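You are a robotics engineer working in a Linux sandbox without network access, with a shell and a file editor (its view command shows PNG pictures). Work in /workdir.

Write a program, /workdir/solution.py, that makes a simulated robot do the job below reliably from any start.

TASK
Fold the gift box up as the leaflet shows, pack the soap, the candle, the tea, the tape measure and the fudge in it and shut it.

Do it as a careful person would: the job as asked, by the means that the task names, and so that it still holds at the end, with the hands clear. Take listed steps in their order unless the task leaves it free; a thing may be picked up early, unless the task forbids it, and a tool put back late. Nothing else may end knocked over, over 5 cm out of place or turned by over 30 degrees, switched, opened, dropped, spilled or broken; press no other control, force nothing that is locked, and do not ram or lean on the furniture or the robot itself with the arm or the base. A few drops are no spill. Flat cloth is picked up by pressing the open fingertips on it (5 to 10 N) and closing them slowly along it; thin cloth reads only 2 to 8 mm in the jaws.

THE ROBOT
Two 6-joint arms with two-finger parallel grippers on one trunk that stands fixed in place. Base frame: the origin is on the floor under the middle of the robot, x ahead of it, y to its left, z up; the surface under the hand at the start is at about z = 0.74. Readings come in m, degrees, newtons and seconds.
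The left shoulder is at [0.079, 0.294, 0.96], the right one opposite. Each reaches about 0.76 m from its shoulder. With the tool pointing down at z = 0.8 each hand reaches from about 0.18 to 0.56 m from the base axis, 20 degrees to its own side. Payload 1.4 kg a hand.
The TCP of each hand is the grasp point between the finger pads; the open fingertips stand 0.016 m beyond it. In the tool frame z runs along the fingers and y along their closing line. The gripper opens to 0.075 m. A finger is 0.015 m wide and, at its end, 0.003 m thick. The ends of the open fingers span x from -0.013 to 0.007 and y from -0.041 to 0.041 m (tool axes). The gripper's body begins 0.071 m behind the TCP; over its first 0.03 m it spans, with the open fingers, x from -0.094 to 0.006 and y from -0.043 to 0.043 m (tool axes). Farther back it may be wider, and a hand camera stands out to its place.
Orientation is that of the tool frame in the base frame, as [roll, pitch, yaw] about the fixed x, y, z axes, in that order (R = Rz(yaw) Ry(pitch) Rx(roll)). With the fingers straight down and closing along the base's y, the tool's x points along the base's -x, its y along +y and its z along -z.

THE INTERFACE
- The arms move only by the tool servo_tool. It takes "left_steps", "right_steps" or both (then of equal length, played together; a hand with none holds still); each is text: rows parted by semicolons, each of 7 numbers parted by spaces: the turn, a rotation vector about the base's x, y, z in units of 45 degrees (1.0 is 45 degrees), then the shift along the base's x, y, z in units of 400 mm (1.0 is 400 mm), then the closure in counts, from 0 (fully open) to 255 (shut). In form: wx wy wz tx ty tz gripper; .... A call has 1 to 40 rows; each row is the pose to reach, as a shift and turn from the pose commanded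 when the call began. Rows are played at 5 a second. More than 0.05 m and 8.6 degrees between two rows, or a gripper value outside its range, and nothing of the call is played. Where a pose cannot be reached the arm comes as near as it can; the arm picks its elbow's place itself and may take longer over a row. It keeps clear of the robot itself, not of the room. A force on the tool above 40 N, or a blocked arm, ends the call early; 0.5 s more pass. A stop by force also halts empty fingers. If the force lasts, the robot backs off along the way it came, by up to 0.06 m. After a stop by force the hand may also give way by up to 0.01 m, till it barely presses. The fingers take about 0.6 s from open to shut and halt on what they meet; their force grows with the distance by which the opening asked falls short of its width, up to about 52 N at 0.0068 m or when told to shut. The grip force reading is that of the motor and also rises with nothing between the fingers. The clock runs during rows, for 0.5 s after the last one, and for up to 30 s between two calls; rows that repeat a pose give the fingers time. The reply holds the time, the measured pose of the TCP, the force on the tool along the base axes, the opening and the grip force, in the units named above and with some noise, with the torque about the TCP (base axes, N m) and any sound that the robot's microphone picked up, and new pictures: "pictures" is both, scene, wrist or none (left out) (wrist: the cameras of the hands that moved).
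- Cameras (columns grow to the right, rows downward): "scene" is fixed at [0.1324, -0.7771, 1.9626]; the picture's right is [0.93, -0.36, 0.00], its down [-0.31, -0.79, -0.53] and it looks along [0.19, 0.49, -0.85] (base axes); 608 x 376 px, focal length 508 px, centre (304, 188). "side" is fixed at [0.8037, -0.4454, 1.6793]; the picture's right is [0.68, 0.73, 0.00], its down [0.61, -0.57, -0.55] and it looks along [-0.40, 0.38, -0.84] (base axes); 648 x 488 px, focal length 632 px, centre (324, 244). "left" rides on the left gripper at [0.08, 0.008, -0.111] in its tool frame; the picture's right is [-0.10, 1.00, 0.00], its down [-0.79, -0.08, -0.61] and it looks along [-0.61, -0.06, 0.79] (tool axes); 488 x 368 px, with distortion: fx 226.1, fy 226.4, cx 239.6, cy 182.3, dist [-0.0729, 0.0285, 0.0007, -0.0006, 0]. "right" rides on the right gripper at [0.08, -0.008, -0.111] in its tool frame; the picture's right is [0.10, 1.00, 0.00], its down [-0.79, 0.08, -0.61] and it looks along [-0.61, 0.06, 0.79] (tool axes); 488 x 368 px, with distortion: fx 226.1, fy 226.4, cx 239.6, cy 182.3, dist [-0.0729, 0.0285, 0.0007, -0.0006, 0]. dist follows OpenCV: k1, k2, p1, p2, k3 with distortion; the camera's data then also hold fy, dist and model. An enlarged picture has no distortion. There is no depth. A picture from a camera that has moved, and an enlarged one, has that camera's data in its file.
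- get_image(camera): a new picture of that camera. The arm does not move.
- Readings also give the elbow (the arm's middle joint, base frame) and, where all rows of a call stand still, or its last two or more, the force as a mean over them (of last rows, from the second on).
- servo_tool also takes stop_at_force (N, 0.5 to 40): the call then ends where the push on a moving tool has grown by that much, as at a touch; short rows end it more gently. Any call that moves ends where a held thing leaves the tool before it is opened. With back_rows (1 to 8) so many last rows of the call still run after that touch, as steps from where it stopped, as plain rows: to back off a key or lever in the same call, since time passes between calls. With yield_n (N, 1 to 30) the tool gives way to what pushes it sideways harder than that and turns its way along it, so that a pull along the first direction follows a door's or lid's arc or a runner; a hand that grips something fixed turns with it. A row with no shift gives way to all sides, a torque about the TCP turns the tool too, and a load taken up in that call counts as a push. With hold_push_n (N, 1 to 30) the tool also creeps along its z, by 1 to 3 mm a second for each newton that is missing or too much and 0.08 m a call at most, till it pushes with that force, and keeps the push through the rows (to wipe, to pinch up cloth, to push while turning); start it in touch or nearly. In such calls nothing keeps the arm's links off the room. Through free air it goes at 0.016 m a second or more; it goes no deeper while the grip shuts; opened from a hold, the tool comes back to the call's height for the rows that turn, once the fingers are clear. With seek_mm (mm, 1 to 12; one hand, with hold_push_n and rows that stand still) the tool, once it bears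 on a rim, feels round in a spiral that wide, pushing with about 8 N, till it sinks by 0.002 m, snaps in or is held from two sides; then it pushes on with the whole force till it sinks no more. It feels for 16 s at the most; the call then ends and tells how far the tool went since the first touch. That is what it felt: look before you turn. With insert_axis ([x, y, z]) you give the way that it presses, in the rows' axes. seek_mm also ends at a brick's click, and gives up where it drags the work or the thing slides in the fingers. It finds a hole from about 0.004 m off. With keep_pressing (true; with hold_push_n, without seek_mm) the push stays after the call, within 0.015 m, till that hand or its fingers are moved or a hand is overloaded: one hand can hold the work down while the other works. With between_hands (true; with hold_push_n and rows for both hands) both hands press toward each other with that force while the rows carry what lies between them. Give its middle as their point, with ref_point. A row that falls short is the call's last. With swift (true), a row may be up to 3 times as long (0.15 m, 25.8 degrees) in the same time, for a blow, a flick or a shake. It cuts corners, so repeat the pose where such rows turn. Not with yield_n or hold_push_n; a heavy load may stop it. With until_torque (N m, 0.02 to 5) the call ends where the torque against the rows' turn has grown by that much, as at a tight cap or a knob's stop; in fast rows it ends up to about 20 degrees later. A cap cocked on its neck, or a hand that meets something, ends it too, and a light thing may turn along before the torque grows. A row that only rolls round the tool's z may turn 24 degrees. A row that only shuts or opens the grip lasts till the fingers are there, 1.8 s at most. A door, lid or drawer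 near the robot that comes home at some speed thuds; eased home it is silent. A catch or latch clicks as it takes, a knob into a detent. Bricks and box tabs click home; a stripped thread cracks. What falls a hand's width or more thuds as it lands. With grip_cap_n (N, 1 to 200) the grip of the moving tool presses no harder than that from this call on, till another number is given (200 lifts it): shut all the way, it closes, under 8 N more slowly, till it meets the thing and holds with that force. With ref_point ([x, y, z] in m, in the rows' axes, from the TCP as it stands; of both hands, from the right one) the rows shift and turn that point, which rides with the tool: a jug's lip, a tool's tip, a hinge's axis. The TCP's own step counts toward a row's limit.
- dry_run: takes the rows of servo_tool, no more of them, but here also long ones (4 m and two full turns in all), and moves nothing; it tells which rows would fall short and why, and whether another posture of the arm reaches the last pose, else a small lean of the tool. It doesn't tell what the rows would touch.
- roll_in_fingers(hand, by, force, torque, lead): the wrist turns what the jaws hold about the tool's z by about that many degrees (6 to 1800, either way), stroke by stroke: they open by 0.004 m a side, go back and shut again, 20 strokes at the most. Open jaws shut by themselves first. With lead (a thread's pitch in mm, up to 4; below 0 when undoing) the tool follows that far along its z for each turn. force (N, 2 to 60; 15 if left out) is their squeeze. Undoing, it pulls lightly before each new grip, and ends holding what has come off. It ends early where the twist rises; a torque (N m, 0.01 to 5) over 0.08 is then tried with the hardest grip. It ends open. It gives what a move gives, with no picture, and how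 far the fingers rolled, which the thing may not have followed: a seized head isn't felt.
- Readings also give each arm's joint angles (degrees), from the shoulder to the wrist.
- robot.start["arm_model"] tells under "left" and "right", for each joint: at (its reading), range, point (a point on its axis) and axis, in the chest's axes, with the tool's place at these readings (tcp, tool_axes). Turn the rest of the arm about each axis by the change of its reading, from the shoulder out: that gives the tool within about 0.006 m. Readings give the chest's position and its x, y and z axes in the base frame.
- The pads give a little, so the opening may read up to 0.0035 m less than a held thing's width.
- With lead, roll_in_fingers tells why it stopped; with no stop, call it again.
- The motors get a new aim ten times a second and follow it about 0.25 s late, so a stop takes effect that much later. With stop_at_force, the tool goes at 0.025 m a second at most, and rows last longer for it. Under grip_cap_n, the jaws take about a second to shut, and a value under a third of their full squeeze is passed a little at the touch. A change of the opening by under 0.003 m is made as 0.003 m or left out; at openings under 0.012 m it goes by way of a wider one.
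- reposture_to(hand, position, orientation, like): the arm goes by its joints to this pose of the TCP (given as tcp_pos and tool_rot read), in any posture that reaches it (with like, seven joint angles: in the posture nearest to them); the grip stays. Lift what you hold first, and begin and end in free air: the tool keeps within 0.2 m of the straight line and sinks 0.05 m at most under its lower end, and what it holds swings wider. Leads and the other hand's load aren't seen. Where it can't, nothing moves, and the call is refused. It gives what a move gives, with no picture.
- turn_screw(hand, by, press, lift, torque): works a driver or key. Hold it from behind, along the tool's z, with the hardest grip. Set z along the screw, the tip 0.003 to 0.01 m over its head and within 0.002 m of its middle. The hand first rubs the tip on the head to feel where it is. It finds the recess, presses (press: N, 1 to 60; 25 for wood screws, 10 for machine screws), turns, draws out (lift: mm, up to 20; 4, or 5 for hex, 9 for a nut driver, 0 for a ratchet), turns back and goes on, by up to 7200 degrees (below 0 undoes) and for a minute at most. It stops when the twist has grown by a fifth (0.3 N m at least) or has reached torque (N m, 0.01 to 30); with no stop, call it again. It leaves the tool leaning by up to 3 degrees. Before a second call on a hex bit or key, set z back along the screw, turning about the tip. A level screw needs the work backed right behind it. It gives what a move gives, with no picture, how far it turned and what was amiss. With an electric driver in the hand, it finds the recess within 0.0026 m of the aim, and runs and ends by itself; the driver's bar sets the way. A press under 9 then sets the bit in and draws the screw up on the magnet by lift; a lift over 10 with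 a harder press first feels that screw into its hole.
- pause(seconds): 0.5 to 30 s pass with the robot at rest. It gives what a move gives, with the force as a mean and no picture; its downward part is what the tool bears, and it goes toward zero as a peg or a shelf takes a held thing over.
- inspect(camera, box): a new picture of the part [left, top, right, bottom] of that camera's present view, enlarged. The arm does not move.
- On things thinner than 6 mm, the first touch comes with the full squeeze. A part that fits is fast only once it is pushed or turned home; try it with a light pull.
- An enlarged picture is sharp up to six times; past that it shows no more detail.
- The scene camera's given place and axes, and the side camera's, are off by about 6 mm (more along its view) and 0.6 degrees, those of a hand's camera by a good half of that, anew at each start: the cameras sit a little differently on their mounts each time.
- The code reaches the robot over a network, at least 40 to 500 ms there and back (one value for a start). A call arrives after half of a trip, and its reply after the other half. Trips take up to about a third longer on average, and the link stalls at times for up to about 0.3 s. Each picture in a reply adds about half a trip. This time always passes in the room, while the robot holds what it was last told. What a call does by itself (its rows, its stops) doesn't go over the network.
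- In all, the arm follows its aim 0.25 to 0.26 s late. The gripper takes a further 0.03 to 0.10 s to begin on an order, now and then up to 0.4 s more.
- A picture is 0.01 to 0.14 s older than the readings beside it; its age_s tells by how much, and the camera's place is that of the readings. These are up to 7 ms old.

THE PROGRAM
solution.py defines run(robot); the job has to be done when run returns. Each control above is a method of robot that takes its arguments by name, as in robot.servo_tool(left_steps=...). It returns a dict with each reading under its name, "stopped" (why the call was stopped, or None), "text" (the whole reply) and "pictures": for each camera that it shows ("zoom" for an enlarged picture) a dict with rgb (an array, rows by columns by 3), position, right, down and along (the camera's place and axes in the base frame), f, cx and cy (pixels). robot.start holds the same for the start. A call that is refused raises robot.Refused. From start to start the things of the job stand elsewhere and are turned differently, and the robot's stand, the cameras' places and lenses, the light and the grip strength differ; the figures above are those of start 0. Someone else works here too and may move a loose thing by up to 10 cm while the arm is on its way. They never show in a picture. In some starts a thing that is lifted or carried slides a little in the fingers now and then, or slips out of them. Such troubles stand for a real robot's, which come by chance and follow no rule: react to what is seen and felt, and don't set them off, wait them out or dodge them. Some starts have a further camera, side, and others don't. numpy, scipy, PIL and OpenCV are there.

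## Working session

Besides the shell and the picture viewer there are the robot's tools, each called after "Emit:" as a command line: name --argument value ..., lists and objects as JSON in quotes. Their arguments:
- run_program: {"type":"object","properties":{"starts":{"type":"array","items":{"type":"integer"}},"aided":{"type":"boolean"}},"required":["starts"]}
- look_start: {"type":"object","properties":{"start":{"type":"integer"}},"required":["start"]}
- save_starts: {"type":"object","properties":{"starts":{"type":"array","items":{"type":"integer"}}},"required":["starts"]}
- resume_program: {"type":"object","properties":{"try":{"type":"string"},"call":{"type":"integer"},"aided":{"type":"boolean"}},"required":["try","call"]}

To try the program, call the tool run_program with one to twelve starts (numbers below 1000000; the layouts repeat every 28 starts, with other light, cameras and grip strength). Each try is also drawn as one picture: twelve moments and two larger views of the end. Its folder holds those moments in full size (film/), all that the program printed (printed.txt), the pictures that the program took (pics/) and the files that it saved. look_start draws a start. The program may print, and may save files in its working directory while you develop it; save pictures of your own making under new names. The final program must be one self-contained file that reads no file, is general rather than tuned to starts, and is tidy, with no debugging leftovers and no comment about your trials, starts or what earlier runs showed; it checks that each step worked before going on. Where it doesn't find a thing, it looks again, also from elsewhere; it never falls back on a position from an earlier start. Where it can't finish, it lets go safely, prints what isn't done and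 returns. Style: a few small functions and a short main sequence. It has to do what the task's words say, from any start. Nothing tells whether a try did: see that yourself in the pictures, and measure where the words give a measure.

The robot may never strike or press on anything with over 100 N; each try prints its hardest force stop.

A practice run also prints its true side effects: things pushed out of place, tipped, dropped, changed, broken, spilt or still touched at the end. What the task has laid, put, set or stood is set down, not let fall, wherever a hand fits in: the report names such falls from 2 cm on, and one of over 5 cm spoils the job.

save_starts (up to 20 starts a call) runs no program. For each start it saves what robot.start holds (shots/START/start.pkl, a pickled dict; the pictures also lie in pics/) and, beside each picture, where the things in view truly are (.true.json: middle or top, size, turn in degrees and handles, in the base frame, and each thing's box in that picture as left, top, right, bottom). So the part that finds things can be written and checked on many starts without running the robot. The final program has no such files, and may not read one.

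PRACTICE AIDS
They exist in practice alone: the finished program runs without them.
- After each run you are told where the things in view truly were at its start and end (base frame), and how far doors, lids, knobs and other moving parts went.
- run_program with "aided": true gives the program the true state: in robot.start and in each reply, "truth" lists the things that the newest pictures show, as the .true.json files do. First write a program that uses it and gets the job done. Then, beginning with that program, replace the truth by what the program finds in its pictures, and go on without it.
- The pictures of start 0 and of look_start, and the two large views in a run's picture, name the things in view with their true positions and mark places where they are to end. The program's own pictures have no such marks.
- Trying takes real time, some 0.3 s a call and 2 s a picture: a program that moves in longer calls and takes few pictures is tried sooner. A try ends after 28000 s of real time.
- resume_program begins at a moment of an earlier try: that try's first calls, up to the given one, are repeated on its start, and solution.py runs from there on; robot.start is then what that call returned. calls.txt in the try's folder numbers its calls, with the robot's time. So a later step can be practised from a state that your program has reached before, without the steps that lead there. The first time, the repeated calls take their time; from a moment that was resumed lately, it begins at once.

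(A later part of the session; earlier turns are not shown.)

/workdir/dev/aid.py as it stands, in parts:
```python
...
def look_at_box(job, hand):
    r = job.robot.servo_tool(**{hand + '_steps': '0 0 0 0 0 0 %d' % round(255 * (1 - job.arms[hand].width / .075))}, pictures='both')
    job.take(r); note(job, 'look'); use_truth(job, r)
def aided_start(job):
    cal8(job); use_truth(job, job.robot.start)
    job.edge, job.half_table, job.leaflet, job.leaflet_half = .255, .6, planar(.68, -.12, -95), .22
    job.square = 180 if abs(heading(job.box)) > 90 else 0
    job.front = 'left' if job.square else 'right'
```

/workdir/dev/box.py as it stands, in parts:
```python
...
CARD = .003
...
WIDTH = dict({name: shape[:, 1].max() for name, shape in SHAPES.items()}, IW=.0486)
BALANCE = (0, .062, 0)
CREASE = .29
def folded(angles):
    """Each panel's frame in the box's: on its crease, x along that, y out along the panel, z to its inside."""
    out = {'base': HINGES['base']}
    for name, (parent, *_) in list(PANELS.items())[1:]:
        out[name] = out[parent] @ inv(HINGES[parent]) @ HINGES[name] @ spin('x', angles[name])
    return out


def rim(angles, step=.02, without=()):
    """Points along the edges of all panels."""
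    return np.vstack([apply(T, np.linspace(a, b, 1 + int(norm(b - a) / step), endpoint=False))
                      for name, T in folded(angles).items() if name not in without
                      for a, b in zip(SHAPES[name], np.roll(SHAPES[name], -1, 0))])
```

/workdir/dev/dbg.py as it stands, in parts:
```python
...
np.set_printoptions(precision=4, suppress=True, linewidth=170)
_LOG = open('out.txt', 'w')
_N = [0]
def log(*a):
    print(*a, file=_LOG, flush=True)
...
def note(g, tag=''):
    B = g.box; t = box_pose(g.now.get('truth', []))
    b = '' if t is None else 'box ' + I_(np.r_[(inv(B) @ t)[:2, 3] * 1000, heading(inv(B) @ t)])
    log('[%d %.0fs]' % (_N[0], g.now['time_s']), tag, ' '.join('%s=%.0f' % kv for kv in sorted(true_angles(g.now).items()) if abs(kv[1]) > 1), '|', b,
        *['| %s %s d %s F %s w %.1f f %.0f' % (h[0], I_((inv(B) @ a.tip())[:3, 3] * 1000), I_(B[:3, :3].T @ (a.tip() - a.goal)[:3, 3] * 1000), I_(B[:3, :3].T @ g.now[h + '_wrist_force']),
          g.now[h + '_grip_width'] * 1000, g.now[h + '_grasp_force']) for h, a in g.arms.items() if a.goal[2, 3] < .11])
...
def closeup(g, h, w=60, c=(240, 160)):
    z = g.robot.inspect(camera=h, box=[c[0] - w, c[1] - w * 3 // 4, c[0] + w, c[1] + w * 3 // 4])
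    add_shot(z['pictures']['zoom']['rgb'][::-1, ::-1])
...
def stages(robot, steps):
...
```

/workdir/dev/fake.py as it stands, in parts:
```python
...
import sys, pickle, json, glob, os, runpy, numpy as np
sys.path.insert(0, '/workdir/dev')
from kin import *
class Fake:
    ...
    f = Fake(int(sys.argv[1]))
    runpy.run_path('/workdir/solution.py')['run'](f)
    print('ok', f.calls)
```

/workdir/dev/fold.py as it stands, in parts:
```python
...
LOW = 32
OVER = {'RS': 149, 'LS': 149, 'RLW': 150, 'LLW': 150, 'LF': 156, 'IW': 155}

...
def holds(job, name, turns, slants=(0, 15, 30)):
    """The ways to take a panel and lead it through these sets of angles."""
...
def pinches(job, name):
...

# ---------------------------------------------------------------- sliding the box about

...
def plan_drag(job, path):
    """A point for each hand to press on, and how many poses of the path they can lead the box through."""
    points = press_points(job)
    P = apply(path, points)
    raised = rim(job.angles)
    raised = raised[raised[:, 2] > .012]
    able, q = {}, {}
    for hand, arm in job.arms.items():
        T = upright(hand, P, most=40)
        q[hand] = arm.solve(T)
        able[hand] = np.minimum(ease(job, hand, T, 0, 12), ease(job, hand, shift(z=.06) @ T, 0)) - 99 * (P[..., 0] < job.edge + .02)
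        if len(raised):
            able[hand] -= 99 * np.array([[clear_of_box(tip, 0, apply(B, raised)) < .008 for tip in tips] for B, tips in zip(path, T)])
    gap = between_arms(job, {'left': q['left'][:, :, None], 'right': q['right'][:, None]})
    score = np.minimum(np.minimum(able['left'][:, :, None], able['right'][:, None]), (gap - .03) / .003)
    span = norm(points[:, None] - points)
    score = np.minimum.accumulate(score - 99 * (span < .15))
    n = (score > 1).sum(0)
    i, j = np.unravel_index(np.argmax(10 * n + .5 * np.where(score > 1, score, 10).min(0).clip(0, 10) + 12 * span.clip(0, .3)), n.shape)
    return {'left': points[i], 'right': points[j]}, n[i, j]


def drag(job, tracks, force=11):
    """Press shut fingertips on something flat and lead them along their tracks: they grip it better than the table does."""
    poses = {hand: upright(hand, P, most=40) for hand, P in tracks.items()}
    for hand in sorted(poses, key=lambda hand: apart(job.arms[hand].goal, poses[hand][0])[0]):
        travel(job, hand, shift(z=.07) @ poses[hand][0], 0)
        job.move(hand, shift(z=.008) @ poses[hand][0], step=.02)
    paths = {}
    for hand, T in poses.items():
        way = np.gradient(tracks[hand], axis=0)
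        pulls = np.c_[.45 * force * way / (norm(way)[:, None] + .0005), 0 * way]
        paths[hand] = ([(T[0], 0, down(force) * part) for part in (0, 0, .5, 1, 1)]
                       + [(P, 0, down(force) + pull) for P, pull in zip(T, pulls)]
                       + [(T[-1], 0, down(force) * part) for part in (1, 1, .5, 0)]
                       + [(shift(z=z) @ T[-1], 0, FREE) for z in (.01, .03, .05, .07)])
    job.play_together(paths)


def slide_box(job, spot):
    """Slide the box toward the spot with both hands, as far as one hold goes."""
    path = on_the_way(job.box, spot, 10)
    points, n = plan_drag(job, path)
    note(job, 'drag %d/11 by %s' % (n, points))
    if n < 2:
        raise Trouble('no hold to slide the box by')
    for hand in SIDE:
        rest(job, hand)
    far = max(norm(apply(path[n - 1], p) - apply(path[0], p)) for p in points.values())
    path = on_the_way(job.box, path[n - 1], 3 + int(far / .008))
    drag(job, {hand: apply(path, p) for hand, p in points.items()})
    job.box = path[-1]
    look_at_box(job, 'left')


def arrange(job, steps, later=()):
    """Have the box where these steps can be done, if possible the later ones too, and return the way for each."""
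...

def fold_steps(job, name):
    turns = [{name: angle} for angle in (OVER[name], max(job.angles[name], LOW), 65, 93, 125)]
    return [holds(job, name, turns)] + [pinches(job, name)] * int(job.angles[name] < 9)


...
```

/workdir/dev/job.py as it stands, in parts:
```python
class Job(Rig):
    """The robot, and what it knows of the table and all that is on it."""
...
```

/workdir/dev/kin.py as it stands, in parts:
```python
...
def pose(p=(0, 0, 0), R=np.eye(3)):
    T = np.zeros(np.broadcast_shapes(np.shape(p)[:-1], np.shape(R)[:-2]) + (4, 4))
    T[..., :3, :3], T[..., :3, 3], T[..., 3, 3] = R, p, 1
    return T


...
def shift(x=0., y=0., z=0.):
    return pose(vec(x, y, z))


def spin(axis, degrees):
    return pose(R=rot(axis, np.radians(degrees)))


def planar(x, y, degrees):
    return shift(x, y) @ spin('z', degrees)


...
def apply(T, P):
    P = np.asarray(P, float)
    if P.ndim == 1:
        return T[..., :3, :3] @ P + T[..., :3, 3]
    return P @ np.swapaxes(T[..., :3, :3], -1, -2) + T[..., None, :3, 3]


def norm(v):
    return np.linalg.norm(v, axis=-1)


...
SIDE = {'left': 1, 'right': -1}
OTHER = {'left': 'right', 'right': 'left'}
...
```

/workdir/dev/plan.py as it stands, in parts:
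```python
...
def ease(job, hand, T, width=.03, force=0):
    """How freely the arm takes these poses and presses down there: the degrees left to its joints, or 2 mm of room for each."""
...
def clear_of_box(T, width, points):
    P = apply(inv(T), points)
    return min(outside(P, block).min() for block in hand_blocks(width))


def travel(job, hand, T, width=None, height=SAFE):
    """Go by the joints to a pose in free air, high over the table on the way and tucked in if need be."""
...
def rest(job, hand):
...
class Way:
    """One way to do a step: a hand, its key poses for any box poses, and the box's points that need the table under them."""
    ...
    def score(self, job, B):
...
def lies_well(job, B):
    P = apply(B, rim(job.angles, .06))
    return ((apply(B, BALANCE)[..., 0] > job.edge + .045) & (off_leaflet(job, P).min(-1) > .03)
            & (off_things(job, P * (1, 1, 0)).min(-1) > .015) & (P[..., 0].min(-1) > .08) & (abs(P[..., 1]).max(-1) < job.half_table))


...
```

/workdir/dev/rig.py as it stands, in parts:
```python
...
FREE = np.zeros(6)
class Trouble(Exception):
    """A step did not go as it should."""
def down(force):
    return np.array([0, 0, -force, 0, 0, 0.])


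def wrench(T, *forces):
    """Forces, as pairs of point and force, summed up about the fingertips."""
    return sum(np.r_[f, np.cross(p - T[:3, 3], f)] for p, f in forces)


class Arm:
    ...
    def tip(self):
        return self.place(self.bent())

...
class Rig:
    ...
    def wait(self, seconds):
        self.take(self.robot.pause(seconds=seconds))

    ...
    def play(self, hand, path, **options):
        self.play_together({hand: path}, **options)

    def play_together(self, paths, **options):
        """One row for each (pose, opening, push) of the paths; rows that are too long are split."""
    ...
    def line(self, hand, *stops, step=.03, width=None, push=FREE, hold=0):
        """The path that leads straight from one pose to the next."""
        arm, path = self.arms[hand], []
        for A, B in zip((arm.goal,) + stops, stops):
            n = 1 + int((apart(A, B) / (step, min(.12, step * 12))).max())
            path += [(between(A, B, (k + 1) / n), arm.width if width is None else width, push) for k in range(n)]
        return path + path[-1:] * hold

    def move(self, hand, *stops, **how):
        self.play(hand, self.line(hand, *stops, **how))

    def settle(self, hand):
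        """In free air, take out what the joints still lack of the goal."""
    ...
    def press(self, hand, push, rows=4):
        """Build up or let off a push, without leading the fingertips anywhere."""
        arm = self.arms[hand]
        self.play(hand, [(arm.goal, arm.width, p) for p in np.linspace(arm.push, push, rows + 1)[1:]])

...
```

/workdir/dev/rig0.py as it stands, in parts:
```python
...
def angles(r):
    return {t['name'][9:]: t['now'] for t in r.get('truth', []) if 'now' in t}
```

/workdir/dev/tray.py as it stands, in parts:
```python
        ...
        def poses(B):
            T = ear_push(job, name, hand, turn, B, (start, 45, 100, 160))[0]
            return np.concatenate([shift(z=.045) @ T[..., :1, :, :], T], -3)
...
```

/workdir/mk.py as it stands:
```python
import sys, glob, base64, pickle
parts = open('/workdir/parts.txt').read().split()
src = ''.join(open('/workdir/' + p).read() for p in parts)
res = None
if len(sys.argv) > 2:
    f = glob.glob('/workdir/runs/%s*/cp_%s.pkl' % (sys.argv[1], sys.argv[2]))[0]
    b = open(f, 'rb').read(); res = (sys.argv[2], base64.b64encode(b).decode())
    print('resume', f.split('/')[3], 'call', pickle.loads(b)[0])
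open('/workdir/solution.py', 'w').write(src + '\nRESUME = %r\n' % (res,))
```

```bash
cd /workdir && python3 - <<'EOF'
s = open('dev/fold.py').read()
a, b = s.index("    paths = {}\n"), s.index("def slide_box")
s = s[:a] + '''    paths = {}
    for hand, T in poses.items():
        way = np.gradient(tracks[hand], axis=0)
        pulls = np.c_[.55 * force * way / (norm(way)[:, None] + .0005), 0 * way]
        paths[hand] = [(T[0], 0, down(force) * part) for part in (0, 0, .5, 1, 1)] + [(P, 0, down(force) + pull) for P, pull in zip(T, pulls)]
    job.play_together(paths, pictures='wrist')
    for _ in range(3):
        note(job, 'dragged')
        lags = {hand: (T[-1] - job.arms[hand].tip())[:2, 3] for hand, T in poses.items()}
        if max(map(norm, lags.values())) < .005:
            break
        job.play_together({hand: [(poses[hand][-1], 0, job.arms[hand].push + np.r_[120 * lag * part, 0, 0, 0, 0]) for part in (.5, 1, 1)]
                           for hand, lag in lags.items()}, pictures='wrist')
    job.play_together({hand: [(T[-1], 0, down(force) * part) for part in (1, .5, 0)] + [(shift(z=z) @ T[-1], 0, FREE) for z in (.01, .03, .05, .07)]
                       for hand, T in poses.items()})


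''' + s[b:]
s = s.replace("""    drag(job, {hand: apply(path, p) for hand, p in points.items()})
    job.box = path[-1]
""", """    job.box = path[-1]
    drag(job, {hand: apply(path, p) for hand, p in points.items()})
""")
s = s.replace("'RS': 149, 'LS': 149", "'RS': 153, 'LS': 153")
open('dev/fold.py', 'w').write(s)
EOF
cat > tmp/e.py <<'EOF'
def exp(job):
    for spot in (planar(.446, .111, 110), planar(.42, .05, 140), planar(.42, 0, 180), planar(.40, -.1, 180), planar(.40, -.1, 190), planar(.46, -.1, 190)):
        slide_box(job, spot)
def run(robot):
    stages(robot, [('start', aided_start), ('clear', clear_table), ('exp', exp)])
EOF
python3 mk.py 028 clear
```

```text
resume 028_start8 call 49
```

Emit:
resume_program --try "runs/028_start8" --call 49 --aided true

```text
start 8: the program ran to its end; ended at 320 s after 71 calls; force stops 0; side effects: none; picture: runs/037_start8/film.png
truly, at the start (base frame, m): gift box middle [0.424, 0.001, 0.741], turned -173.0 degrees; soap middle [0.319, 0.248, 0.75], turned 177.0 degrees; gift box inside top [0.424, -0.001, 0.743], turned -173.0 degrees; candle middle [0.412, 0.268, 0.75], turned 73.0 degrees; tea middle [0.542, 0.242, 0.75], turned -84.0 degrees; tape measure middle [0.35, -0.38, 0.749], turned 42.0 degrees; fudge middle [0.391, -0.501, 0.75], turned 57.0 degrees; gift box right lid wing middle [0.353, -0.241, 0.741], turned to 0.0 degrees (shut 90.0, open 0.0); gift box right back ear middle [0.329, -0.128, 0.741], turned to 0.0 degrees (shut 90.0, open 0.0); gift box lid middle [0.453, -0.224, 0.741], turned to 0.0 degrees (shut 90.0, open 0.0); gift box back wall middle [0.439, -0.114, 0.741], turned to -0.0 degrees (shut 90.0, open 0.0); gift box right side middle [0.313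, -0.013, 0.741], turned to 0.0 degrees (shut 90.0, open 0.0); gift box lid flap middle [0.467, -0.33, 0.741], turned to 0.0 degrees (shut 90.0, open 0.0); gift box left lid wing middle [0.554, -0.214, 0.741], turned to 0.0 degrees (shut 90.0, open 0.0); gift box left back ear middle [0.549, -0.099, 0.741], turned to 0.0 degrees (shut 90.0, open 0.0); gift box left side middle [0.534, 0.016, 0.741], turned to 0.0 degrees (shut 90.0, open 0.0)
truly, at the end (base frame, m): gift box middle [0.453, -0.098, 0.741], turned -171.0 degrees; soap middle [0.402, 0.567, 0.75], turned -150.0 degrees; gift box inside top [0.453, -0.1, 0.743], turned -171.0 degrees; candle middle [0.313, 0.562, 0.75], turned 29.0 degrees; tape measure middle [0.47, -0.558, 0.749], turned -31.0 degrees; fudge middle [0.391, -0.501, 0.75], turned 57.0 degrees; gift box left lid wing middle [0.589, -0.31, 0.742], turned to 0.9 degrees (shut 90.0, open 0.0); gift box lid middle [0.488, -0.322, 0.742], turned to -0.0 degrees (shut 90.0, open 0.0); gift box front wall middle [0.435, 0.017, 0.742], turned to 0.0 degrees (shut 90.0, open 0.0); gift box lid flap middle [0.505, -0.428, 0.742], turned to 0.8 degrees (shut 90.0, open 0.0); gift box wall top middle [0.431, 0.044, 0.742], turned to -0.2 degrees (shut 90.0, open 0.0); gift box left side middle [0.563, -0.081, 0.742], turned to 0.3 degrees (shut 90.0, open 0.0); gift box left front ear middle [0.545, 0.035, 0.742], turned to 0.1 degrees (shut 90.0, open 0.0); gift box inner wall middle [0.427, 0.072, 0.742], turned to 0.2 degrees (shut 90.0, open 0.0); gift box right side middle [0.343, -0.115, 0.742], turned to 0.3 degrees (shut 90.0, open 0.0); gift box right front ear middle [0.325, 0.001, 0.742], turned to 0.0 degrees (shut 90.0, open 0.0)
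truly, parts that move: gift box right lid wing turns from 90 (shut) to 0 (open) degrees: 0 at the start, 0 to 0.5 on the way, 0.5 at the end; gift box right back ear turns from 90 (shut) to 0 (open) degrees: 0 at the start, 0 to 0.2 on the way, 0.2 at the end; gift box lid turns from 90 (shut) to 0 (open) degrees: 0 at the start, 0 to 0.1 on the way, -0 at the end; gift box back wall turns from 90 (shut) to 0 (open) degrees: -0 at the start, -0 to -0 on the way, 0 at the end; gift box right side turns from 90 (shut) to 0 (open) degrees: 0 at the start, 0 to 0.3 on the way, 0.3 at the end; gift box lid flap turns from 90 (shut) to 0 (open) degrees: 0 at the start, 0 to 0.8 on the way, 0.8 at the end; gift box left lid wing turns from 90 (shut) to 0 (open) degrees: 0 at the start, 0 to 0.9 on the way, 0.9 at the end; gift box left back ear turns from 90 (shut) to 0 (open) degrees: 0 at the start, 0 to 0.3 on the way, 0.3 at the end
```

```bash
cd /workdir && cat $(ls -d runs/*|tail -1)/out.txt | sed 's/array//g; s/ w 0.0 f 4.//g' | cut -c1-170; ls -d runs/*|tail -1
```

```text
[49 116s] drag 11/11 by {'left': ([ 0.045 , -0.1724,  0.003 ]), 'right': ([-0.04  ,  0.1707,  0.003 ])}  | box 0,0,-0 | l -132,-543,68 d 2,-1,2 F 1,0,-2 w 74.9 f 0
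[56 142s] dragged  | box 12,22,16 | l 52,-168,1 d 7,4,-2 F 6,2,14 | r -37,172,2 d 3,2,-1 F -6,1,12
[57 144s] dragged  | box 12,22,16 | l 52,-168,1 d 7,4,-2 F 7,5,14 | r -37,172,2 d 3,1,-1 F -6,1,12
[58 145s] dragged  | box 11,22,15 | l 48,-170,1 d 3,3,-2 F 6,3,13 | r -37,172,3 d 3,1,-0 F -5,0,11
[60 149s] look  | box 11,21,15 | l 47,-174,77 d 2,-2,4 F 0,-0,-2 | r -41,170,76 d -1,-1,3 F -1,0,-0
[60 149s] drag 11/11 by {'left': ([ 0.045 , -0.1724,  0.003 ]), 'right': ([-0.04  ,  0.1707,  0.003 ])}  | box 0,0,-0 | l -15,-197,77 d 1,-2,4 F 0,-0,-2 | r -11,158,76 d 
[67 177s] dragged  | box 4,-3,0 | l 45,-166,1 d -0,6,-2 F 1,-5,12 | r -47,177,2 d -7,6,-1 F 4,-4,9
[68 178s] dragged  | box 4,-3,0 | l 44,-166,1 d -1,6,-2 F 1,-4,11 | r -48,176,2 d -8,5,-1 F 3,-3,9
[69 180s] dragged  | box 4,-3,0 | l 45,-166,0 d -0,6,-3 F 1,-3,12 | r -48,176,2 d -8,6,-1 F 2,-3,9
[72 184s] look  | box 4,-3,0 | l 43,-170,78 d -2,2,5 F 0,0,-1 | r -45,171,76 d -5,1,3 F -0,-1,-2
[72 184s] drag 11/11 by {'left': ([ 0.045 , -0.1724,  0.003 ]), 'right': ([-0.04  ,  0.1707,  0.003 ])}  | box 0,0,0 | l 39,-167,78 d -2,2,5 F 0,0,-1 | r -49,175,76 d -5,
[79 212s] dragged  | box -1,-3,-3 | l 52,-167,2 d 7,6,-1 F -5,-2,9 | r -44,175,-0 d -4,5,-3 F 7,-1,10
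[80 213s] dragged  | box -1,-3,-3 | l 52,-167,2 d 7,6,-1 F -4,-2,8 | r -45,176,0 d -5,5,-3 F 5,-2,10
[81 214s] dragged  | box -1,-3,-3 | l 52,-166,2 d 7,6,-1 F -3,-2,8 | r -44,175,-0 d -4,4,-3 F 5,-0,10
[84 219s] look  | box -1,-3,-3 | l 44,-167,74 d -1,5,2 F -0,-0,-2 | r -41,174,74 d -1,4,1 F -0,0,-1
[84 219s] drag 11/11 by {'left': ([-0.04 , -0.045,  0.003]), 'right': ([-0.04  ,  0.2707,  0.003 ])}  | box 0,0,-0 | l 53,-162,74 d -1,5,2 F -0,-0,-2 | r -49,175,74 d -1,
[91 244s] dragged  | box -3,-19,-1 | l -24,-40,3 d 16,5,-0 F -2,-2,3 | r -35,281,-0 d 5,10,-3 F 1,-5,10
[92 246s] dragged  | box -3,-19,-1 | l -25,-39,3 d 15,6,-0 F 0,-2,6 | r -35,281,-0 d 5,10,-3 F 1,-3,10
[93 247s] dragged  | box -3,-19,-1 | l -27,-43,2 d 13,2,-1 F 2,-2,7 | r -36,280,0 d 4,9,-3 F 3,-3,10
[96 252s] look  | box -4,-19,-1 | l -41,-43,79 d -1,2,6 F 0,0,-0 | r -41,275,77 d -1,5,4 F 0,-0,-1
[96 252s] drag 11/11 by {'left': ([-0.04 , -0.045,  0.003]), 'right': ([-0.04  ,  0.2707,  0.003 ])}  | box 0,0,-0 | l -36,-24,79 d -1,2,6 F 0,0,-0 | r -42,294,77 d -1,5,
[103 278s] dragged  | box -6,-5,-4 | l -37,-41,1 d 3,4,-2 F -3,-4,12 | r -35,267,-0 d 5,-4,-3 F 9,-1,12
[104 279s] dragged  | box -6,-4,-4 | l -36,-40,1 d 4,5,-2 F -4,-1,12 | r -37,269,-1 d 3,-2,-4 F 8,-2,10
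[105 281s] dragged  | box -6,-4,-4 | l -36,-41,1 d 4,4,-2 F -4,-2,12 | r -38,268,-1 d 2,-3,-4 F 5,-1,11
[108 286s] look  | box -6,-4,-4 | l -41,-42,74 d -1,3,1 F -0,1,-1 | r -40,271,78 d -0,-0,5 F 1,0,-1
[108 286s] drag 11/11 by {'left': ([ 0.   , -0.045,  0.003]), 'right': ([-0.04  ,  0.2707,  0.003 ])}  | box 0,0,0 | l -33,-40,74 d -2,3,1 F -0,1,-1 | r -54,271,78 d -0,-
[115 312s] dragged  | box 7,-4,-1 | l -5,-51,1 d -5,-6,-2 F 5,-3,10 | r -36,267,1 d 4,-4,-2 F 2,-0,4
[116 314s] dragged  | box 7,-3,-1 | l -7,-51,1 d -7,-6,-2 F 5,-2,14 | r -63,274,3 d -23,3,0 F 0,0,1
[117 315s] dragged  | box 7,-3,-1 | l -6,-50,1 d -6,-5,-2 F 4,-3,15 | r -57,273,1 d -17,2,-2 F -1,1,1
[120 320s] look  | box 7,-3,-1 | l -7,-46,76 d -7,-1,3 F 0,-1,-1 | r -41,269,76 d -1,-2,3 F 1,-1,-1
CHECKPOINT exp 120
runs/037_start8
```

```bash
cd /workdir && python3 - <<'EOF'
s = open('dev/fold.py').read()
a, b = s.index("    paths = {}\n"), s.index("def slide_box")
s = s[:a] + '''    paths = {}
    for hand, T in poses.items():
        way = np.gradient(tracks[hand], axis=0)
        pulls = np.c_[.47 * force * way / (norm(way)[:, None] + .0005), 0 * way]
        paths[hand] = ([(T[0], 0, down(force) * part) for part in (0, 0, .3, .6, 1, 1)]
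                       + [(P, 0, down(force) + pull) for P, pull in zip(T, pulls)] + [(T[-1], 0, down(force) + pulls[-1])] * 2
                       + [(T[-1], 0, down(force) * part) for part in (1, .6, .3, 0)]
                       + [(shift(z=z) @ T[-1], 0, FREE) for z in (.01, .03, .05, .07)])
    job.play_together(paths)


''' + s[b:]
s = s.replace("def drag(job, tracks, force=11):", "def drag(job, tracks, force=16):").replace("ease(job, hand, T, 0, 12)", "ease(job, hand, T, 0, 15)")
open('dev/fold.py', 'w').write(s)
EOF
python3 mk.py 028 clear
```

```text
resume 028_start8 call 49
```

Emit:
resume_program --try "runs/028_start8" --call 49 --aided true

```text
start 8: the program ran to its end; ended at 294 s after 48 calls; force stops 0; side effects: none; picture: runs/038_start8/film.png
truly, at the start (base frame, m): gift box middle [0.424, 0.001, 0.741], turned -173.0 degrees; soap middle [0.319, 0.248, 0.75], turned 177.0 degrees; gift box inside top [0.424, -0.001, 0.743], turned -173.0 degrees; candle middle [0.412, 0.268, 0.75], turned 73.0 degrees; tea middle [0.542, 0.242, 0.75], turned -84.0 degrees; tape measure middle [0.35, -0.38, 0.749], turned 42.0 degrees; fudge middle [0.391, -0.501, 0.75], turned 57.0 degrees; gift box right lid wing middle [0.353, -0.241, 0.741], turned to 0.0 degrees (shut 90.0, open 0.0); gift box right back ear middle [0.329, -0.128, 0.741], turned to 0.0 degrees (shut 90.0, open 0.0); gift box lid middle [0.453, -0.224, 0.741], turned to 0.0 degrees (shut 90.0, open 0.0); gift box back wall middle [0.439, -0.114, 0.741], turned to -0.0 degrees (shut 90.0, open 0.0); gift box right side middle [0.313, -0.013, 0.741], turned to 0.0 degrees (shut 90.0, open 0.0); gift box lid flap middle [0.467, -0.33, 0.741], turned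 to 0.0 degrees (shut 90.0, open 0.0); gift box left lid wing middle [0.554, -0.214, 0.741], turned to 0.0 degrees (shut 90.0, open 0.0); gift box left back ear middle [0.549, -0.099, 0.741], turned to 0.0 degrees (shut 90.0, open 0.0); gift box left side middle [0.534, 0.016, 0.741], turned to 0.0 degrees (shut 90.0, open 0.0)
truly, at the end (base frame, m): gift box middle [0.455, -0.096, 0.741], turned -174.0 degrees; soap middle [0.402, 0.567, 0.75], turned -150.0 degrees; gift box inside top [0.456, -0.097, 0.743], turned -174.0 degrees; candle middle [0.313, 0.562, 0.75], turned 29.0 degrees; tape measure middle [0.47, -0.558, 0.749], turned -31.0 degrees; fudge middle [0.391, -0.501, 0.75], turned 57.0 degrees; gift box left lid wing middle [0.578, -0.315, 0.742], turned to 1.1 degrees (shut 90.0, open 0.0); gift box lid middle [0.477, -0.322, 0.741], turned to 0.0 degrees (shut 90.0, open 0.0); gift box right side middle [0.345, -0.106, 0.742], turned to 0.3 degrees (shut 90.0, open 0.0); gift box front wall middle [0.444, 0.02, 0.742], turned to 0.0 degrees (shut 90.0, open 0.0); gift box lid flap middle [0.487, -0.428, 0.742], turned to 0.9 degrees (shut 90.0, open 0.0); gift box right front ear middle [0.334, 0.011, 0.742], turned to 0.1 degrees (shut 90.0, open 0.0); gift box wall top middle [0.442, 0.048, 0.742], turned to -0.2 degrees (shut 90.0, open 0.0); gift box inner wall middle [0.439, 0.075, 0.742], turned to 0.3 degrees (shut 90.0, open 0.0); gift box left side middle [0.566, -0.085, 0.742], turned to 0.3 degrees (shut 90.0, open 0.0); gift box left back ear middle [0.577, -0.2, 0.742], turned to 0.3 degrees (shut 90.0, open 0.0)
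truly, parts that move: gift box right lid wing turns from 90 (shut) to 0 (open) degrees: 0 at the start, 0 to 0.6 on the way, 0.6 at the end; gift box right back ear turns from 90 (shut) to 0 (open) degrees: 0 at the start, 0 to 0.3 on the way, 0.3 at the end; gift box lid turns from 90 (shut) to 0 (open) degrees: 0 at the start, 0 to 0.1 on the way, 0 at the end; gift box back wall turns from 90 (shut) to 0 (open) degrees: -0 at the start, -0.1 to -0 on the way, -0 at the end; gift box right side turns from 90 (shut) to 0 (open) degrees: 0 at the start, 0 to 0.3 on the way, 0.3 at the end; gift box lid flap turns from 90 (shut) to 0 (open) degrees: 0 at the start, 0 to 1 on the way, 0.9 at the end; gift box left lid wing turns from 90 (shut) to 0 (open) degrees: 0 at the start, 0 to 1.1 on the way, 1.1 at the end; gift box left back ear turns from 90 (shut) to 0 (open) degrees: 0 at the start, 0 to 0.3 on the way, 0.3 at the end
```

```bash
cd /workdir && cat > show.sh <<'EOF'
#!/bin/bash
d=$(ls -d /workdir/runs/*${1}* | tail -1); sed 's/array//g; s/ w 0.0 f 4.//g' $d/out.txt | cut -c1-${2:-170}; tail -5 $d/printed.txt; echo $d
EOF
chmod +x show.sh; ./show.sh "" 110
```

```text
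[49 116s] drag 11/11 by {'left': ([ 0.045 , -0.1167,  0.003 ]), 'right': ([-0.04  ,  0.1707,  0.003 ])}  | box
[57 146s] look WT=1 | box 4,14,14 | l 48,-122,78 d 3,-5,5 F -1,-0,-1 w 0.0 f 37 | r -40,169,75 d 0,-1,2 F 1,1,
[57 146s] drag 11/11 by {'left': ([ 0.045 , -0.1724,  0.0037]), 'right': ([-0.04  ,  0.1707,  0.003 ])} WT=1 |
[65 178s] look LLW=1 | box 0,-4,0 | l 43,-170,75 d -2,2,2 F 2,0,-1 w 0.0 f 37 | r -44,170,74 d -4,-1,1 F -0,1,
[65 178s] drag 11/11 by {'left': ([ 0.045 , -0.1724,  0.003 ]), 'right': ([-0.04  ,  0.1707,  0.003 ])} LLW=1 
[73 208s] look LLW=1 | box -2,-3,-2 | l 45,-168,73 d 0,5,0 F 1,1,-1 w 0.0 f 37 | r -41,170,76 d -1,-0,3 F 1,-1
[73 208s] drag 11/11 by {'left': ([ 0.   , -0.045,  0.003]), 'right': ([-0.04  ,  0.2707,  0.0029])} LLW=1 | b
[81 237s] look  | box -5,-14,-2 | l 1,-42,73 d 1,3,0 F 1,-0,-0 w 0.0 f 38 | r -40,273,73 d -0,3,0 F 1,-0,-0
[81 237s] drag 11/11 by {'left': ([ 0.   , -0.045,  0.003]), 'right': ([-0.04  ,  0.2707,  0.003 ])}  | box 0,
[89 265s] look LLW=1 | box -6,-5,-7 | l -0,-45,75 d -0,0,2 F 1,-0,-1 w 0.0 f 37 | r -41,274,74 d -1,3,1 F 0,0,
[89 265s] drag 11/11 by {'left': ([ 0.04 , -0.045,  0.003]), 'right': ([-0.04  ,  0.2707,  0.003 ])} LLW=1 | b
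[97 294s] look LLW=1 | box 4,-5,-4 | l 35,-46,76 d -5,-1,3 F 0,-0,0 w 0.0 f 38 | r -40,270,74 d -0,-0,1 F 1,-1
CHECKPOINT exp 97
/workdir/runs/038_start8
```

```bash
cd /workdir && cat > tmp/lib.py <<'EOF'
import sys, pickle, re, json, glob, numpy as np
sys.path.insert(0, '/workdir/dev')
_src = ''.join(open('/workdir/' + p).read() for p in open('/workdir/parts.txt').read().split() if p != 'tmp/e.py').replace("open('out.txt', 'w')", "sys.stdout")
exec(compile(_src, 'solution', 'exec'))
from fake import Fake
def fake_job(n, things=False):
    job = Job(Fake(n)); aided_start(job)
    for a in job.arms.values(): a.stand, a.offset = shift(z=-.74), np.zeros(6)
    if not things: job.things = {}
    return job
EOF
cat > tmp/map.py <<'EOF'
exec(open('/workdir/tmp/lib.py').read())
job = fake_job(8)
def table(title, steps):
    print(title)
    x, y = np.meshgrid(job.edge + np.arange(.05, .33, .02), np.arange(-.3, .31, .025))
    for h in range(90, 271, 10):
        B = planar(x.ravel(), y.ravel(), h) @ shift(y=-BALANCE[1]); B = B[lies_well(job, B)]
        if not len(B): continue
        out = ''
        for hand in SIDE:
            s = np.min([np.max([w.score(job, B) for w in ways if w.hand == hand], 0) for ways in steps], 0)
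            k = s.argmax()
            out += ' | %s n>2 %3d n>8 %3d' % (hand[0], (s > 2).sum(), (s > 8).sum()) + (' best %4.1f at %s' % (s[k], apply(B[k], BALANCE)[:2].round(2)) if s[k] > 0 else ' ' * 25)
        if 'best' in out: print('  ', h, len(B), out)
for n in sys.argv[1:]:
    table(n, fold_steps(job, n))
EOF
python3 tmp/map.py RS LS
```

```text
RS
   90 47  | l n>2  34 n>8  32 best 17.0 at [0.38 0.2 ] | r n>2   0 n>8   0                         
   100 52  | l n>2  38 n>8  31 best 17.0 at [0.38 0.23] | r n>2   0 n>8   0                         
   110 65  | l n>2  44 n>8  36 best 17.0 at [0.38 0.28] | r n>2   0 n>8   0                         
   120 82  | l n>2  25 n>8  19 best 16.6 at [0.38 0.3 ] | r n>2   3 n>8   0 best  2.8 at [ 0.38 -0.17]
   130 129  | l n>2  11 n>8   5 best 15.0 at [0.4 0.3] | r n>2   0 n>8   0                         
   140 199  | l n>2   1 n>8   0 best  4.3 at [0.38 0.3 ] | r n>2   0 n>8   0                         
   250 23  | l n>2   5 n>8   3 best 17.0 at [0.49 0.3 ] | r n>2   0 n>8   0                         
   260 34  | l n>2  19 n>8  16 best 17.0 at [0.43 0.25] | r n>2   0 n>8   0                         
   270 65  | l n>2  31 n>8  25 best 17.0 at [0.43 0.28] | r n>2   4 n>8   2 best 12.1 at [ 0.34 -0.2 ]
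LS
   90 47  | l n>2  18 n>8  15 best 17.0 at [0.38 0.28] | r n>2   3 n>8   2 best 14.1 at [ 0.38 -0.1 ]
   100 52  | l n>2   3 n>8   0 best  6.4 at [0.38 0.3 ] | r n>2   3 n>8   3 best 13.2 at [ 0.38 -0.05]
   110 65  | l n>2   0 n>8   0                          | r n>2   6 n>8   4 best 15.2 at [ 0.38 -0.07]
   120 82  | l n>2   0 n>8   0                          | r n>2  10 n>8   7 best 16.1 at [ 0.38 -0.12]
   130 129  | l n>2   0 n>8   0                          | r n>2  17 n>8   1 best  8.5 at [0.38 0.  ]
   230 64  | l n>2   2 n>8   0 best  2.3 at [ 0.36 -0.07] | r n>2   0 n>8   0                         
   240 49  | l n>2  12 n>8   4 best 13.2 at [0.36 0.03] | r n>2   0 n>8   0                         
   250 23  | l n>2   9 n>8   4 best 16.1 at [0.36 0.08] | r n>2   0 n>8   0                         
   260 34  | l n>2  28 n>8  16 best 17.0 at [0.4  0.25] | r n>2   0 n>8   0                         
   270 65  | l n>2  51 n>8  41 best 17.0 at [0.4 0.2] | r n>2   0 n>8   0                         
```

```bash
cd /workdir && cat > tmp/map2.py <<'EOF'
exec(open('/workdir/tmp/lib.py').read())
job = fake_job(8)
def table(title, steps):
    x, y = np.meshgrid(job.edge + np.arange(.05, .33, .02), np.arange(-.3, .31, .025))
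    out = ''
    for h in range(100, 261, 10):
        B = planar(x.ravel(), y.ravel(), h) @ shift(y=-BALANCE[1]); B = B[lies_well(job, B)]
        s = np.min([np.max([w.score(job, B) for w in ways], 0) for ways in steps], 0)
        out += '%4d' % (s > 6).sum()
    print('%-22s' % title, out)
print(' ' * 22, ''.join('%4d' % h for h in range(100, 261, 10)))
for n in ('RS', 'LS'):
    for lo, hi in ((32, 153), (50, 153), (65, 153), (80, 153), (32, 120), (50, 120), (65, 120), (80, 120)):
        job.angles[n] = lo
        table('%s %d..%d' % (n, lo, hi), [holds(job, n, [{n: a} for a in (hi, lo, (lo + hi) / 2)], (0, 15, 30, 45))])
    job.angles[n] = 0
    for LIFT in (42, 65): table('%s pinch %d' % (n, LIFT), [pinches(job, n)])
EOF
python3 tmp/map2.py
```

```text
                        100 110 120 130 140 150 160 170 180 190 200 210 220 230 240 250 260
RS 32..153               45  46  21   4   0   0   0   0   0   0   0   0   0   0   0   3  14
RS 50..153               45  46  27  12  19   0   0   0   0   0   0   0   0   0   0   7  22
RS 65..153               46  49  30  37  41  36   1   0   0   0   2   0   0   0   1  20  29
RS 80..153               49  51  34  54  90  64  25   0   0   0  23  11   7   3  19  23  33
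RS 32..120               52  63  73  75  23   3   0   0   0   0   0   0   0   0   1   5  14
RS 50..120               52  63  80 112 111  91  74  73  49  36  22   0   0   0   3  11  22
RS 65..120               52  65  82 127 169 185 187 159 135 115  79  39   4   4  11  21  29
RS 80..120               52  65  82 129 199 241 238 209 185 165 132  96  58  16  24  23  33
RS pinch 42              35  48  43  64  95  83  36   0   0   0  20  22  19  15  11  23  34
RS pinch 65               0   0   0   0   0   0   0   0   0   0   0   0   0   0   0   0   0
LS 32..153                4   6  15  30   0   0   0   0   0   0   0   0   0   0   4   7  22
LS 50..153               33  16  16  49  40   0   0   0   0   0   0   0   0   5  17  22  34
LS 65..153               56  46  38  70  99  37   0   0   0   0   0   0   8  38  36  23  32
LS 80..153               66  75  75 110 169 153  96  37  22  35  43  57  81  57  42  23  32
LS 32..120                9  13  24  44  32   6   0   0   0   0   0  39  59  34  25  10  22
LS 50..120               59  57  58  99 148 133  71  23   0  37  95 122  94  50  47  23  34
LS 65..120               63  74  78 116 174 200 147  95  55 113 162 161 118  64  49  23  34
LS 80..120               66  79  95 134 196 234 232 194 176 211 204 174 119  64  49  23  34
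LS pinch 42              33  35  34  65 115 139 136 141 153 166 186 173 119  64  49  23  34
LS pinch 65               0   0   0   0   0   0   0   0   0   0   0   0   0   0   0   0   0
```

```bash
cd /workdir && cp dev/fold.py old/fold_grasp.py && python3 - <<'EOF'
s = open('dev/fold.py').read()
a, b = s.index("# ---------------------------------------------------------------- sliding the box about"), s.index("def fold_steps")
open('dev/slide.py', 'w').write('\n\n' + s[a:b].rstrip() + '\n')
open('dev/fold.py', 'w').write('''

# ---------------------------------------------------------------- folding a panel up between the fingers

STANDS = {'RS': 90, 'LS': 90, 'RLW': 95, 'LLW': 95, 'LF': 98, 'IW': 96}


def sprung_back(angle):
    return .645 * (angle - 12)


def unit(degrees):
    return np.array([0, np.cos(np.radians(degrees)), np.sin(np.radians(degrees))])


def tilt(job, name):
    return job.angles[name] + job.angles['WT'] * (name == 'IW')


class Stroke:
    """One fingertip holds the card down inside a crease, while the other finger brings the panel up and over.

    The panel's edge cannot slide on the pad until it stands steeply to the closing line, so at first the
    hand rolls with it. A flat panel thus rises only a little; the next stroke gets farther round it."""

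    def __init__(self, job, name, along, flip, slant, most):
        self.crease = folded({**job.angles, name: 0, 'WT': job.angles['WT'] * (name != 'IW')})[name] @ shift(along)
        self.turn = spin('z', 90 - 90 * flip) @ spin('y', -slant)
        self.start, self.width = tilt(job, name), WIDTH[name]
        self.flat = self.start < 7
        inside = .012 if self.flat else min(self.width + .003, .068 - self.width * unit(self.start)[1])
        self.inner = np.array([0, -inside, CARD / 2])
        self.steps = []
        grip = 0 if self.flat else (self.edge(self.start) - self.inner)[2]
        for angle in np.linspace(self.start, STANDS[name] / .645 + 12, 36):
            span = self.edge(angle) - self.inner
            rolling = np.degrees(np.arctan2(span[2], span[1]) - np.arcsin(min(1, grip / norm(span))))
            if (rolling > most + 1 and angle - most < 58) or (angle - 90 > most and inside * unit(most)[2] < .019):
                break
            self.steps.append((angle, min(most, max(rolling, angle - 85))))
        self.whole = len(self.steps) == 36

    def edge(self, angle):
        return self.width * unit(angle) + CARD / 2 * unit(angle - 90)

    def touch(self, angle, lean):
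        """Where the outer finger meets the panel."""
        beyond = (self.edge(angle) - self.inner) @ unit(lean + 90) / (unit(angle) @ unit(lean + 90))
        return self.edge(angle) - unit(angle) * (beyond if angle - 90 > lean else 0)

    def row(self, B, angle, lean, opening=None, share=0, force=23):
        """The fingertips' pose, the opening and the push; the outer tip may take a share of that."""
        H, outer = B @ self.crease, self.touch(angle, lean)
        opening = opening or (outer - self.inner) @ unit(lean)
        T = H @ pose(self.inner + opening / 2 * unit(lean) + (0, 0, .003 * unit(lean)[2])) @ spin('x', 180 + lean) @ self.turn
        bend = min(1, (angle - self.start) / 12)
        lift = CREASE / norm(outer) * bend * unit(angle + 90) - (0, 0, share)
        forces = (outer, lift), (self.inner, (0, -2 * bend, -force) - lift)
        return T, opening, wrench(T, *((apply(H, p), H[:3, :3] @ f) for p, f in forces))

    def open(self, B, step, **how):
        wide = self.width - self.inner[1] + .007 if self.flat else .075
        return self.row(B, *self.steps[step], wide, **how)


def strokes(job, name):
    ways, card = [], rim(job.angles, without=[name])
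    span = {'RS': .06, 'LS': .06, 'IW': 0}.get(name, .03)
    for along, flip, slant, most in itertools.product(np.arange(-span, span + .001, .03), (1, -1), (-12, 0, 12), (38, 30)):
        stroke = Stroke(job, name, along, flip, slant, most)
        first, last = stroke.open(np.eye(4), 0)[0], stroke.open(np.eye(4), -1)[0]
        keys = np.array([first, stroke.row(np.eye(4), *stroke.steps[-1])[0], shift(z=.06) @ first, last @ shift(z=-.04)])
        if min(clear_of_box(T, .07, card) for T in keys) > .005:
            cost = abs(along) * 30 + abs(slant) * .2 + (38 - most) * .5
            rests = apply(stroke.crease, [stroke.inner, (0, stroke.width * stroke.flat, 0)])
            ways += [Way(hand, keys, .07, cost, rests, 22, stroke=stroke) for hand in SIDE]
    return ways


def back_off(job, hand, width, by=.05):
    """Let off any push, open the jaws so far and draw them back."""
    arm = job.arms[hand]
    easing = [(arm.goal, width, arm.push * part) for part in (.5, .2, 0)]
    job.play(hand, easing + job.line(hand, arm.goal @ shift(z=-by), step=.015, width=width), grip_cap_n=200)


def make_stroke(job, name, way):
    hand, stroke, B = way.hand, way.stroke, job.box
    T, wide, push = stroke.open(B, 0, share=8 * stroke.flat)
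    rest(job, OTHER[hand])
    travel(job, hand, shift(z=.06) @ T, wide, height=.05)
    job.move(hand, shift(z=.009) @ T, step=.012)
    job.settle(hand)
    job.move(hand, T, step=.003, hold=1)
    job.press(hand, push)
    note(job, 'pressed %s inside %.0f to %.0f lean %.0f' % (name, -1000 * stroke.inner[1], *stroke.steps[-1]))
    rows = [stroke.row(B, *step) for step in stroke.steps]
    try:
        if stroke.whole:
            job.play(hand, [stroke.row(B, *stroke.steps[0], (wide + rows[0][1]) / 2)] + [(T, width - .0015, push) for T, width, push in rows + rows[-1:]], pictures='wrist')
        else:
            job.press(hand, stroke.open(B, 0, share=3 * stroke.flat)[2], 2)
            job.grip(hand, 0, 6, grip_cap_n=18 if stroke.flat else 14)
            note(job, 'pinched')
            if job.opening(hand) < rows[0][1] - .016:
                raise Trouble('the finger missed the edge')
            job.play(hand, [(T, 0, push) for T, _, push in rows[1:]], pictures='wrist')
        note(job, 'top'); closeup(job, hand, 110)
        job.wait(2)
        job.angles[name] = sprung_back(stroke.steps[-1][0]) - job.angles['WT'] * (name == 'IW')
        job.play(hand, [stroke.row(B, *stroke.steps[-1], width, force=8) for width in np.linspace(job.opening(hand), wide, 5)[1:]], grip_cap_n=200)
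    except Trouble as e:
        log(e)
    back_off(job, hand, wide, .04)
    look_at_box(job, hand)


def fold_up(job, name):
    for _ in range(9):
        if tilt(job, name) > STANDS[name] - 4:
            return
        way, = arrange(job, lambda: [strokes(job, name)])
        make_stroke(job, name, way)
    raise Trouble('the %s does not stay up' % name)
''')
p = open('parts.txt').read().replace('dev/fold.py', 'dev/slide.py dev/fold.py'); open('parts.txt', 'w').write(p)
EOF
cat > tmp/e.py <<'EOF'
def run(robot):
    stages(robot, [('start', aided_start), ('clear', clear_table), ('LS', lambda j: fold_up(j, 'LS')), ('RS', lambda j: fold_up(j, 'RS')), ('LF', lambda j: fold_up(j, 'LF'))])
EOF
cat > tmp/st.py <<'EOF'
exec(open('/workdir/tmp/lib.py').read())
job = fake_job(8)
for n in ('RS', 'LF'):
  for most in (38, 30):
    job.angles[n] = 0
    for k in range(6):
        s = Stroke(job, n, 0, 1, 0, most)
        print(n, most, 'from %.0f d %.0f to %.0f lean %.0f' % (s.start, -1000 * s.inner[1], *s.steps[-1]), s.whole, 'w', [round(1000 * s.row(np.eye(4), *x)[1]) for x in s.steps[::5] + s.steps[-1:]], 'lean', [round(x[1]) for x in s.steps[::5]])
        job.angles[n] = sprung_back(s.steps[-1][0])
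        if s.whole: break
EOF
python3 tmp/st.py; python3 mk.py 028 clear
```

```text
RS 38 from 0 d 12 to 48 lean 36 False w [61, 60, 58, 57] lean [-3, 15, 33]
RS 38 from 23 d 23 to 78 lean 37 False w [69, 66, 61, 55, 55] lean [0, 12, 24, 37]
RS 38 from 43 d 32 to 152 lean 38 True w [69, 64, 58, 50, 40, 31, 23, 17, 17] lean [0, 8, 16, 23, 29, 35, 38, 38]
RS 30 from 0 d 12 to 39 lean 29 False w [61, 60, 58] lean [-3, 15]
RS 30 from 17 d 21 to 60 lean 29 False w [68, 66, 62, 61] lean [0, 13, 27]
RS 30 from 31 d 26 to 79 lean 30 False w [69, 65, 60, 55] lean [0, 11, 21]
RS 30 from 43 d 32 to 117 lean 30 False w [69, 64, 57, 50, 40, 31] lean [0, 8, 16, 22, 28]
RS 30 from 68 d 50 to 152 lean 30 True w [69, 62, 55, 52, 47, 40, 35, 28, 28] lean [0, 3, 7, 19, 30, 30, 30, 30]
LF 38 from 0 d 12 to 52 lean 37 False w [52, 51, 49, 48] lean [-3, 15, 33]
LF 38 from 25 d 32 to 164 lean 38 True w [69, 65, 59, 51, 41, 28, 20, 11, 11] lean [0, 11, 21, 31, 38, 38, 38, 38]
LF 30 from 0 d 12 to 42 lean 30 False w [52, 51, 49] lean [-3, 15]
LF 30 from 19 d 30 to 73 lean 30 False w [68, 65, 60, 56] lean [0, 12, 23]
LF 30 from 39 d 37 to 118 lean 30 False w [69, 64, 57, 48, 38, 34] lean [0, 8, 15, 21, 26]
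LF 30 from 68 d 43 to 164 lean 30 True w [60, 53, 47, 44, 37, 32, 25, 17, 17] lean [0, 3, 11, 24, 30, 30, 30, 30]
resume 028_start8 call 49
```

Emit:
resume_program --try "runs/028_start8" --call 49 --aided true

```text
start 8: the program ran to its end; ended at 562 s after 165 calls; force stops 0; side effects: none; picture: runs/039_start8/film.png
truly, at the start (base frame, m): gift box middle [0.424, 0.001, 0.741], turned -173.0 degrees; soap middle [0.319, 0.248, 0.75], turned 177.0 degrees; gift box inside top [0.424, -0.001, 0.743], turned -173.0 degrees; candle middle [0.412, 0.268, 0.75], turned 73.0 degrees; tea middle [0.542, 0.242, 0.75], turned -84.0 degrees; tape measure middle [0.35, -0.38, 0.749], turned 42.0 degrees; fudge middle [0.391, -0.501, 0.75], turned 57.0 degrees; gift box right lid wing middle [0.353, -0.241, 0.741], turned to 0.0 degrees (shut 90.0, open 0.0); gift box right back ear middle [0.329, -0.128, 0.741], turned to 0.0 degrees (shut 90.0, open 0.0); gift box lid middle [0.453, -0.224, 0.741], turned to 0.0 degrees (shut 90.0, open 0.0); gift box back wall middle [0.439, -0.114, 0.741], turned to -0.0 degrees (shut 90.0, open 0.0); gift box right side middle [0.313, -0.013, 0.741], turned to 0.0 degrees (shut 90.0, open 0.0); gift box lid flap middle [0.467, -0.33, 0.741], turned to 0.0 degrees (shut 90.0, open 0.0); gift box left lid wing middle [0.554, -0.214, 0.741], turned to 0.0 degrees (shut 90.0, open 0.0); gift box left back ear middle [0.549, -0.099, 0.741], turned to 0.0 degrees (shut 90.0, open 0.0); gift box left side middle [0.534, 0.016, 0.741], turned to 0.0 degrees (shut 90.0, open 0.0)
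truly, at the end (base frame, m): gift box middle [0.37, -0.088, 0.742], turned -152.0 degrees; soap middle [0.402, 0.567, 0.75], turned -150.0 degrees; gift box inside top [0.37, -0.089, 0.743], turned -152.0 degrees; candle middle [0.313, 0.562, 0.75], turned 29.0 degrees; tape measure middle [0.47, -0.558, 0.749], turned -31.0 degrees; fudge middle [0.391, -0.501, 0.75], turned 57.0 degrees; gift box left side middle [0.447, -0.047, 0.766], turned to 87.9 degrees (shut 90.0, open 0.0); gift box left lid wing middle [0.566, -0.245, 0.742], turned to 0.5 degrees (shut 90.0, open 0.0); gift box left front ear middle [0.4, 0.06, 0.766], turned to -15.8 degrees (shut 90.0, open 0.0); gift box lid flap middle [0.525, -0.383, 0.742], turned to 0.3 degrees (shut 90.0, open 0.0); gift box lid middle [0.475, -0.289, 0.741], turned to 0.0 degrees (shut 90.0, open 0.0); gift box front wall middle [0.316, 0.015, 0.742], turned to 0.1 degrees (shut 90.0, open 0.0); gift box wall top middle [0.303, 0.04, 0.742], turned to -0.0 degrees (shut 90.0, open 0.0); gift box inner wall middle [0.29, 0.064, 0.742], turned to -0.0 degrees (shut 90.0, open 0.0); gift box right side middle [0.271, -0.139, 0.742], turned to 0.2 degrees (shut 90.0, open 0.0); gift box left back ear middle [0.507, -0.145, 0.766], turned to -15.8 degrees (shut 90.0, open 0.0)
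truly, parts that move: gift box right lid wing turns from 90 (shut) to 0 (open) degrees: 0 at the start, 0 to 0.3 on the way, 0.3 at the end; gift box right back ear turns from 90 (shut) to 0 (open) degrees: 0 at the start, 0 to 0.4 on the way, 0.4 at the end; gift box lid turns from 90 (shut) to 0 (open) degrees: 0 at the start, -0.1 to 0 on the way, 0 at the end; gift box back wall turns from 90 (shut) to 0 (open) degrees: -0 at the start, -0 to 0.1 on the way, -0 at the end; gift box right side turns from 90 (shut) to 0 (open) degrees: 0 at the start, 0 to 0.3 on the way, 0.2 at the end; gift box lid flap turns from 90 (shut) to 0 (open) degrees: 0 at the start, 0 to 0.3 on the way, 0.3 at the end; gift box left lid wing turns from 90 (shut) to 0 (open) degrees: 0 at the start, 0 to 0.5 on the way, 0.5 at the end; gift box left back ear turns from 90 (shut) to 0 (open) degrees: 0 at the start, -38.2 to 0.1 on the way, -15.8 at the end
```

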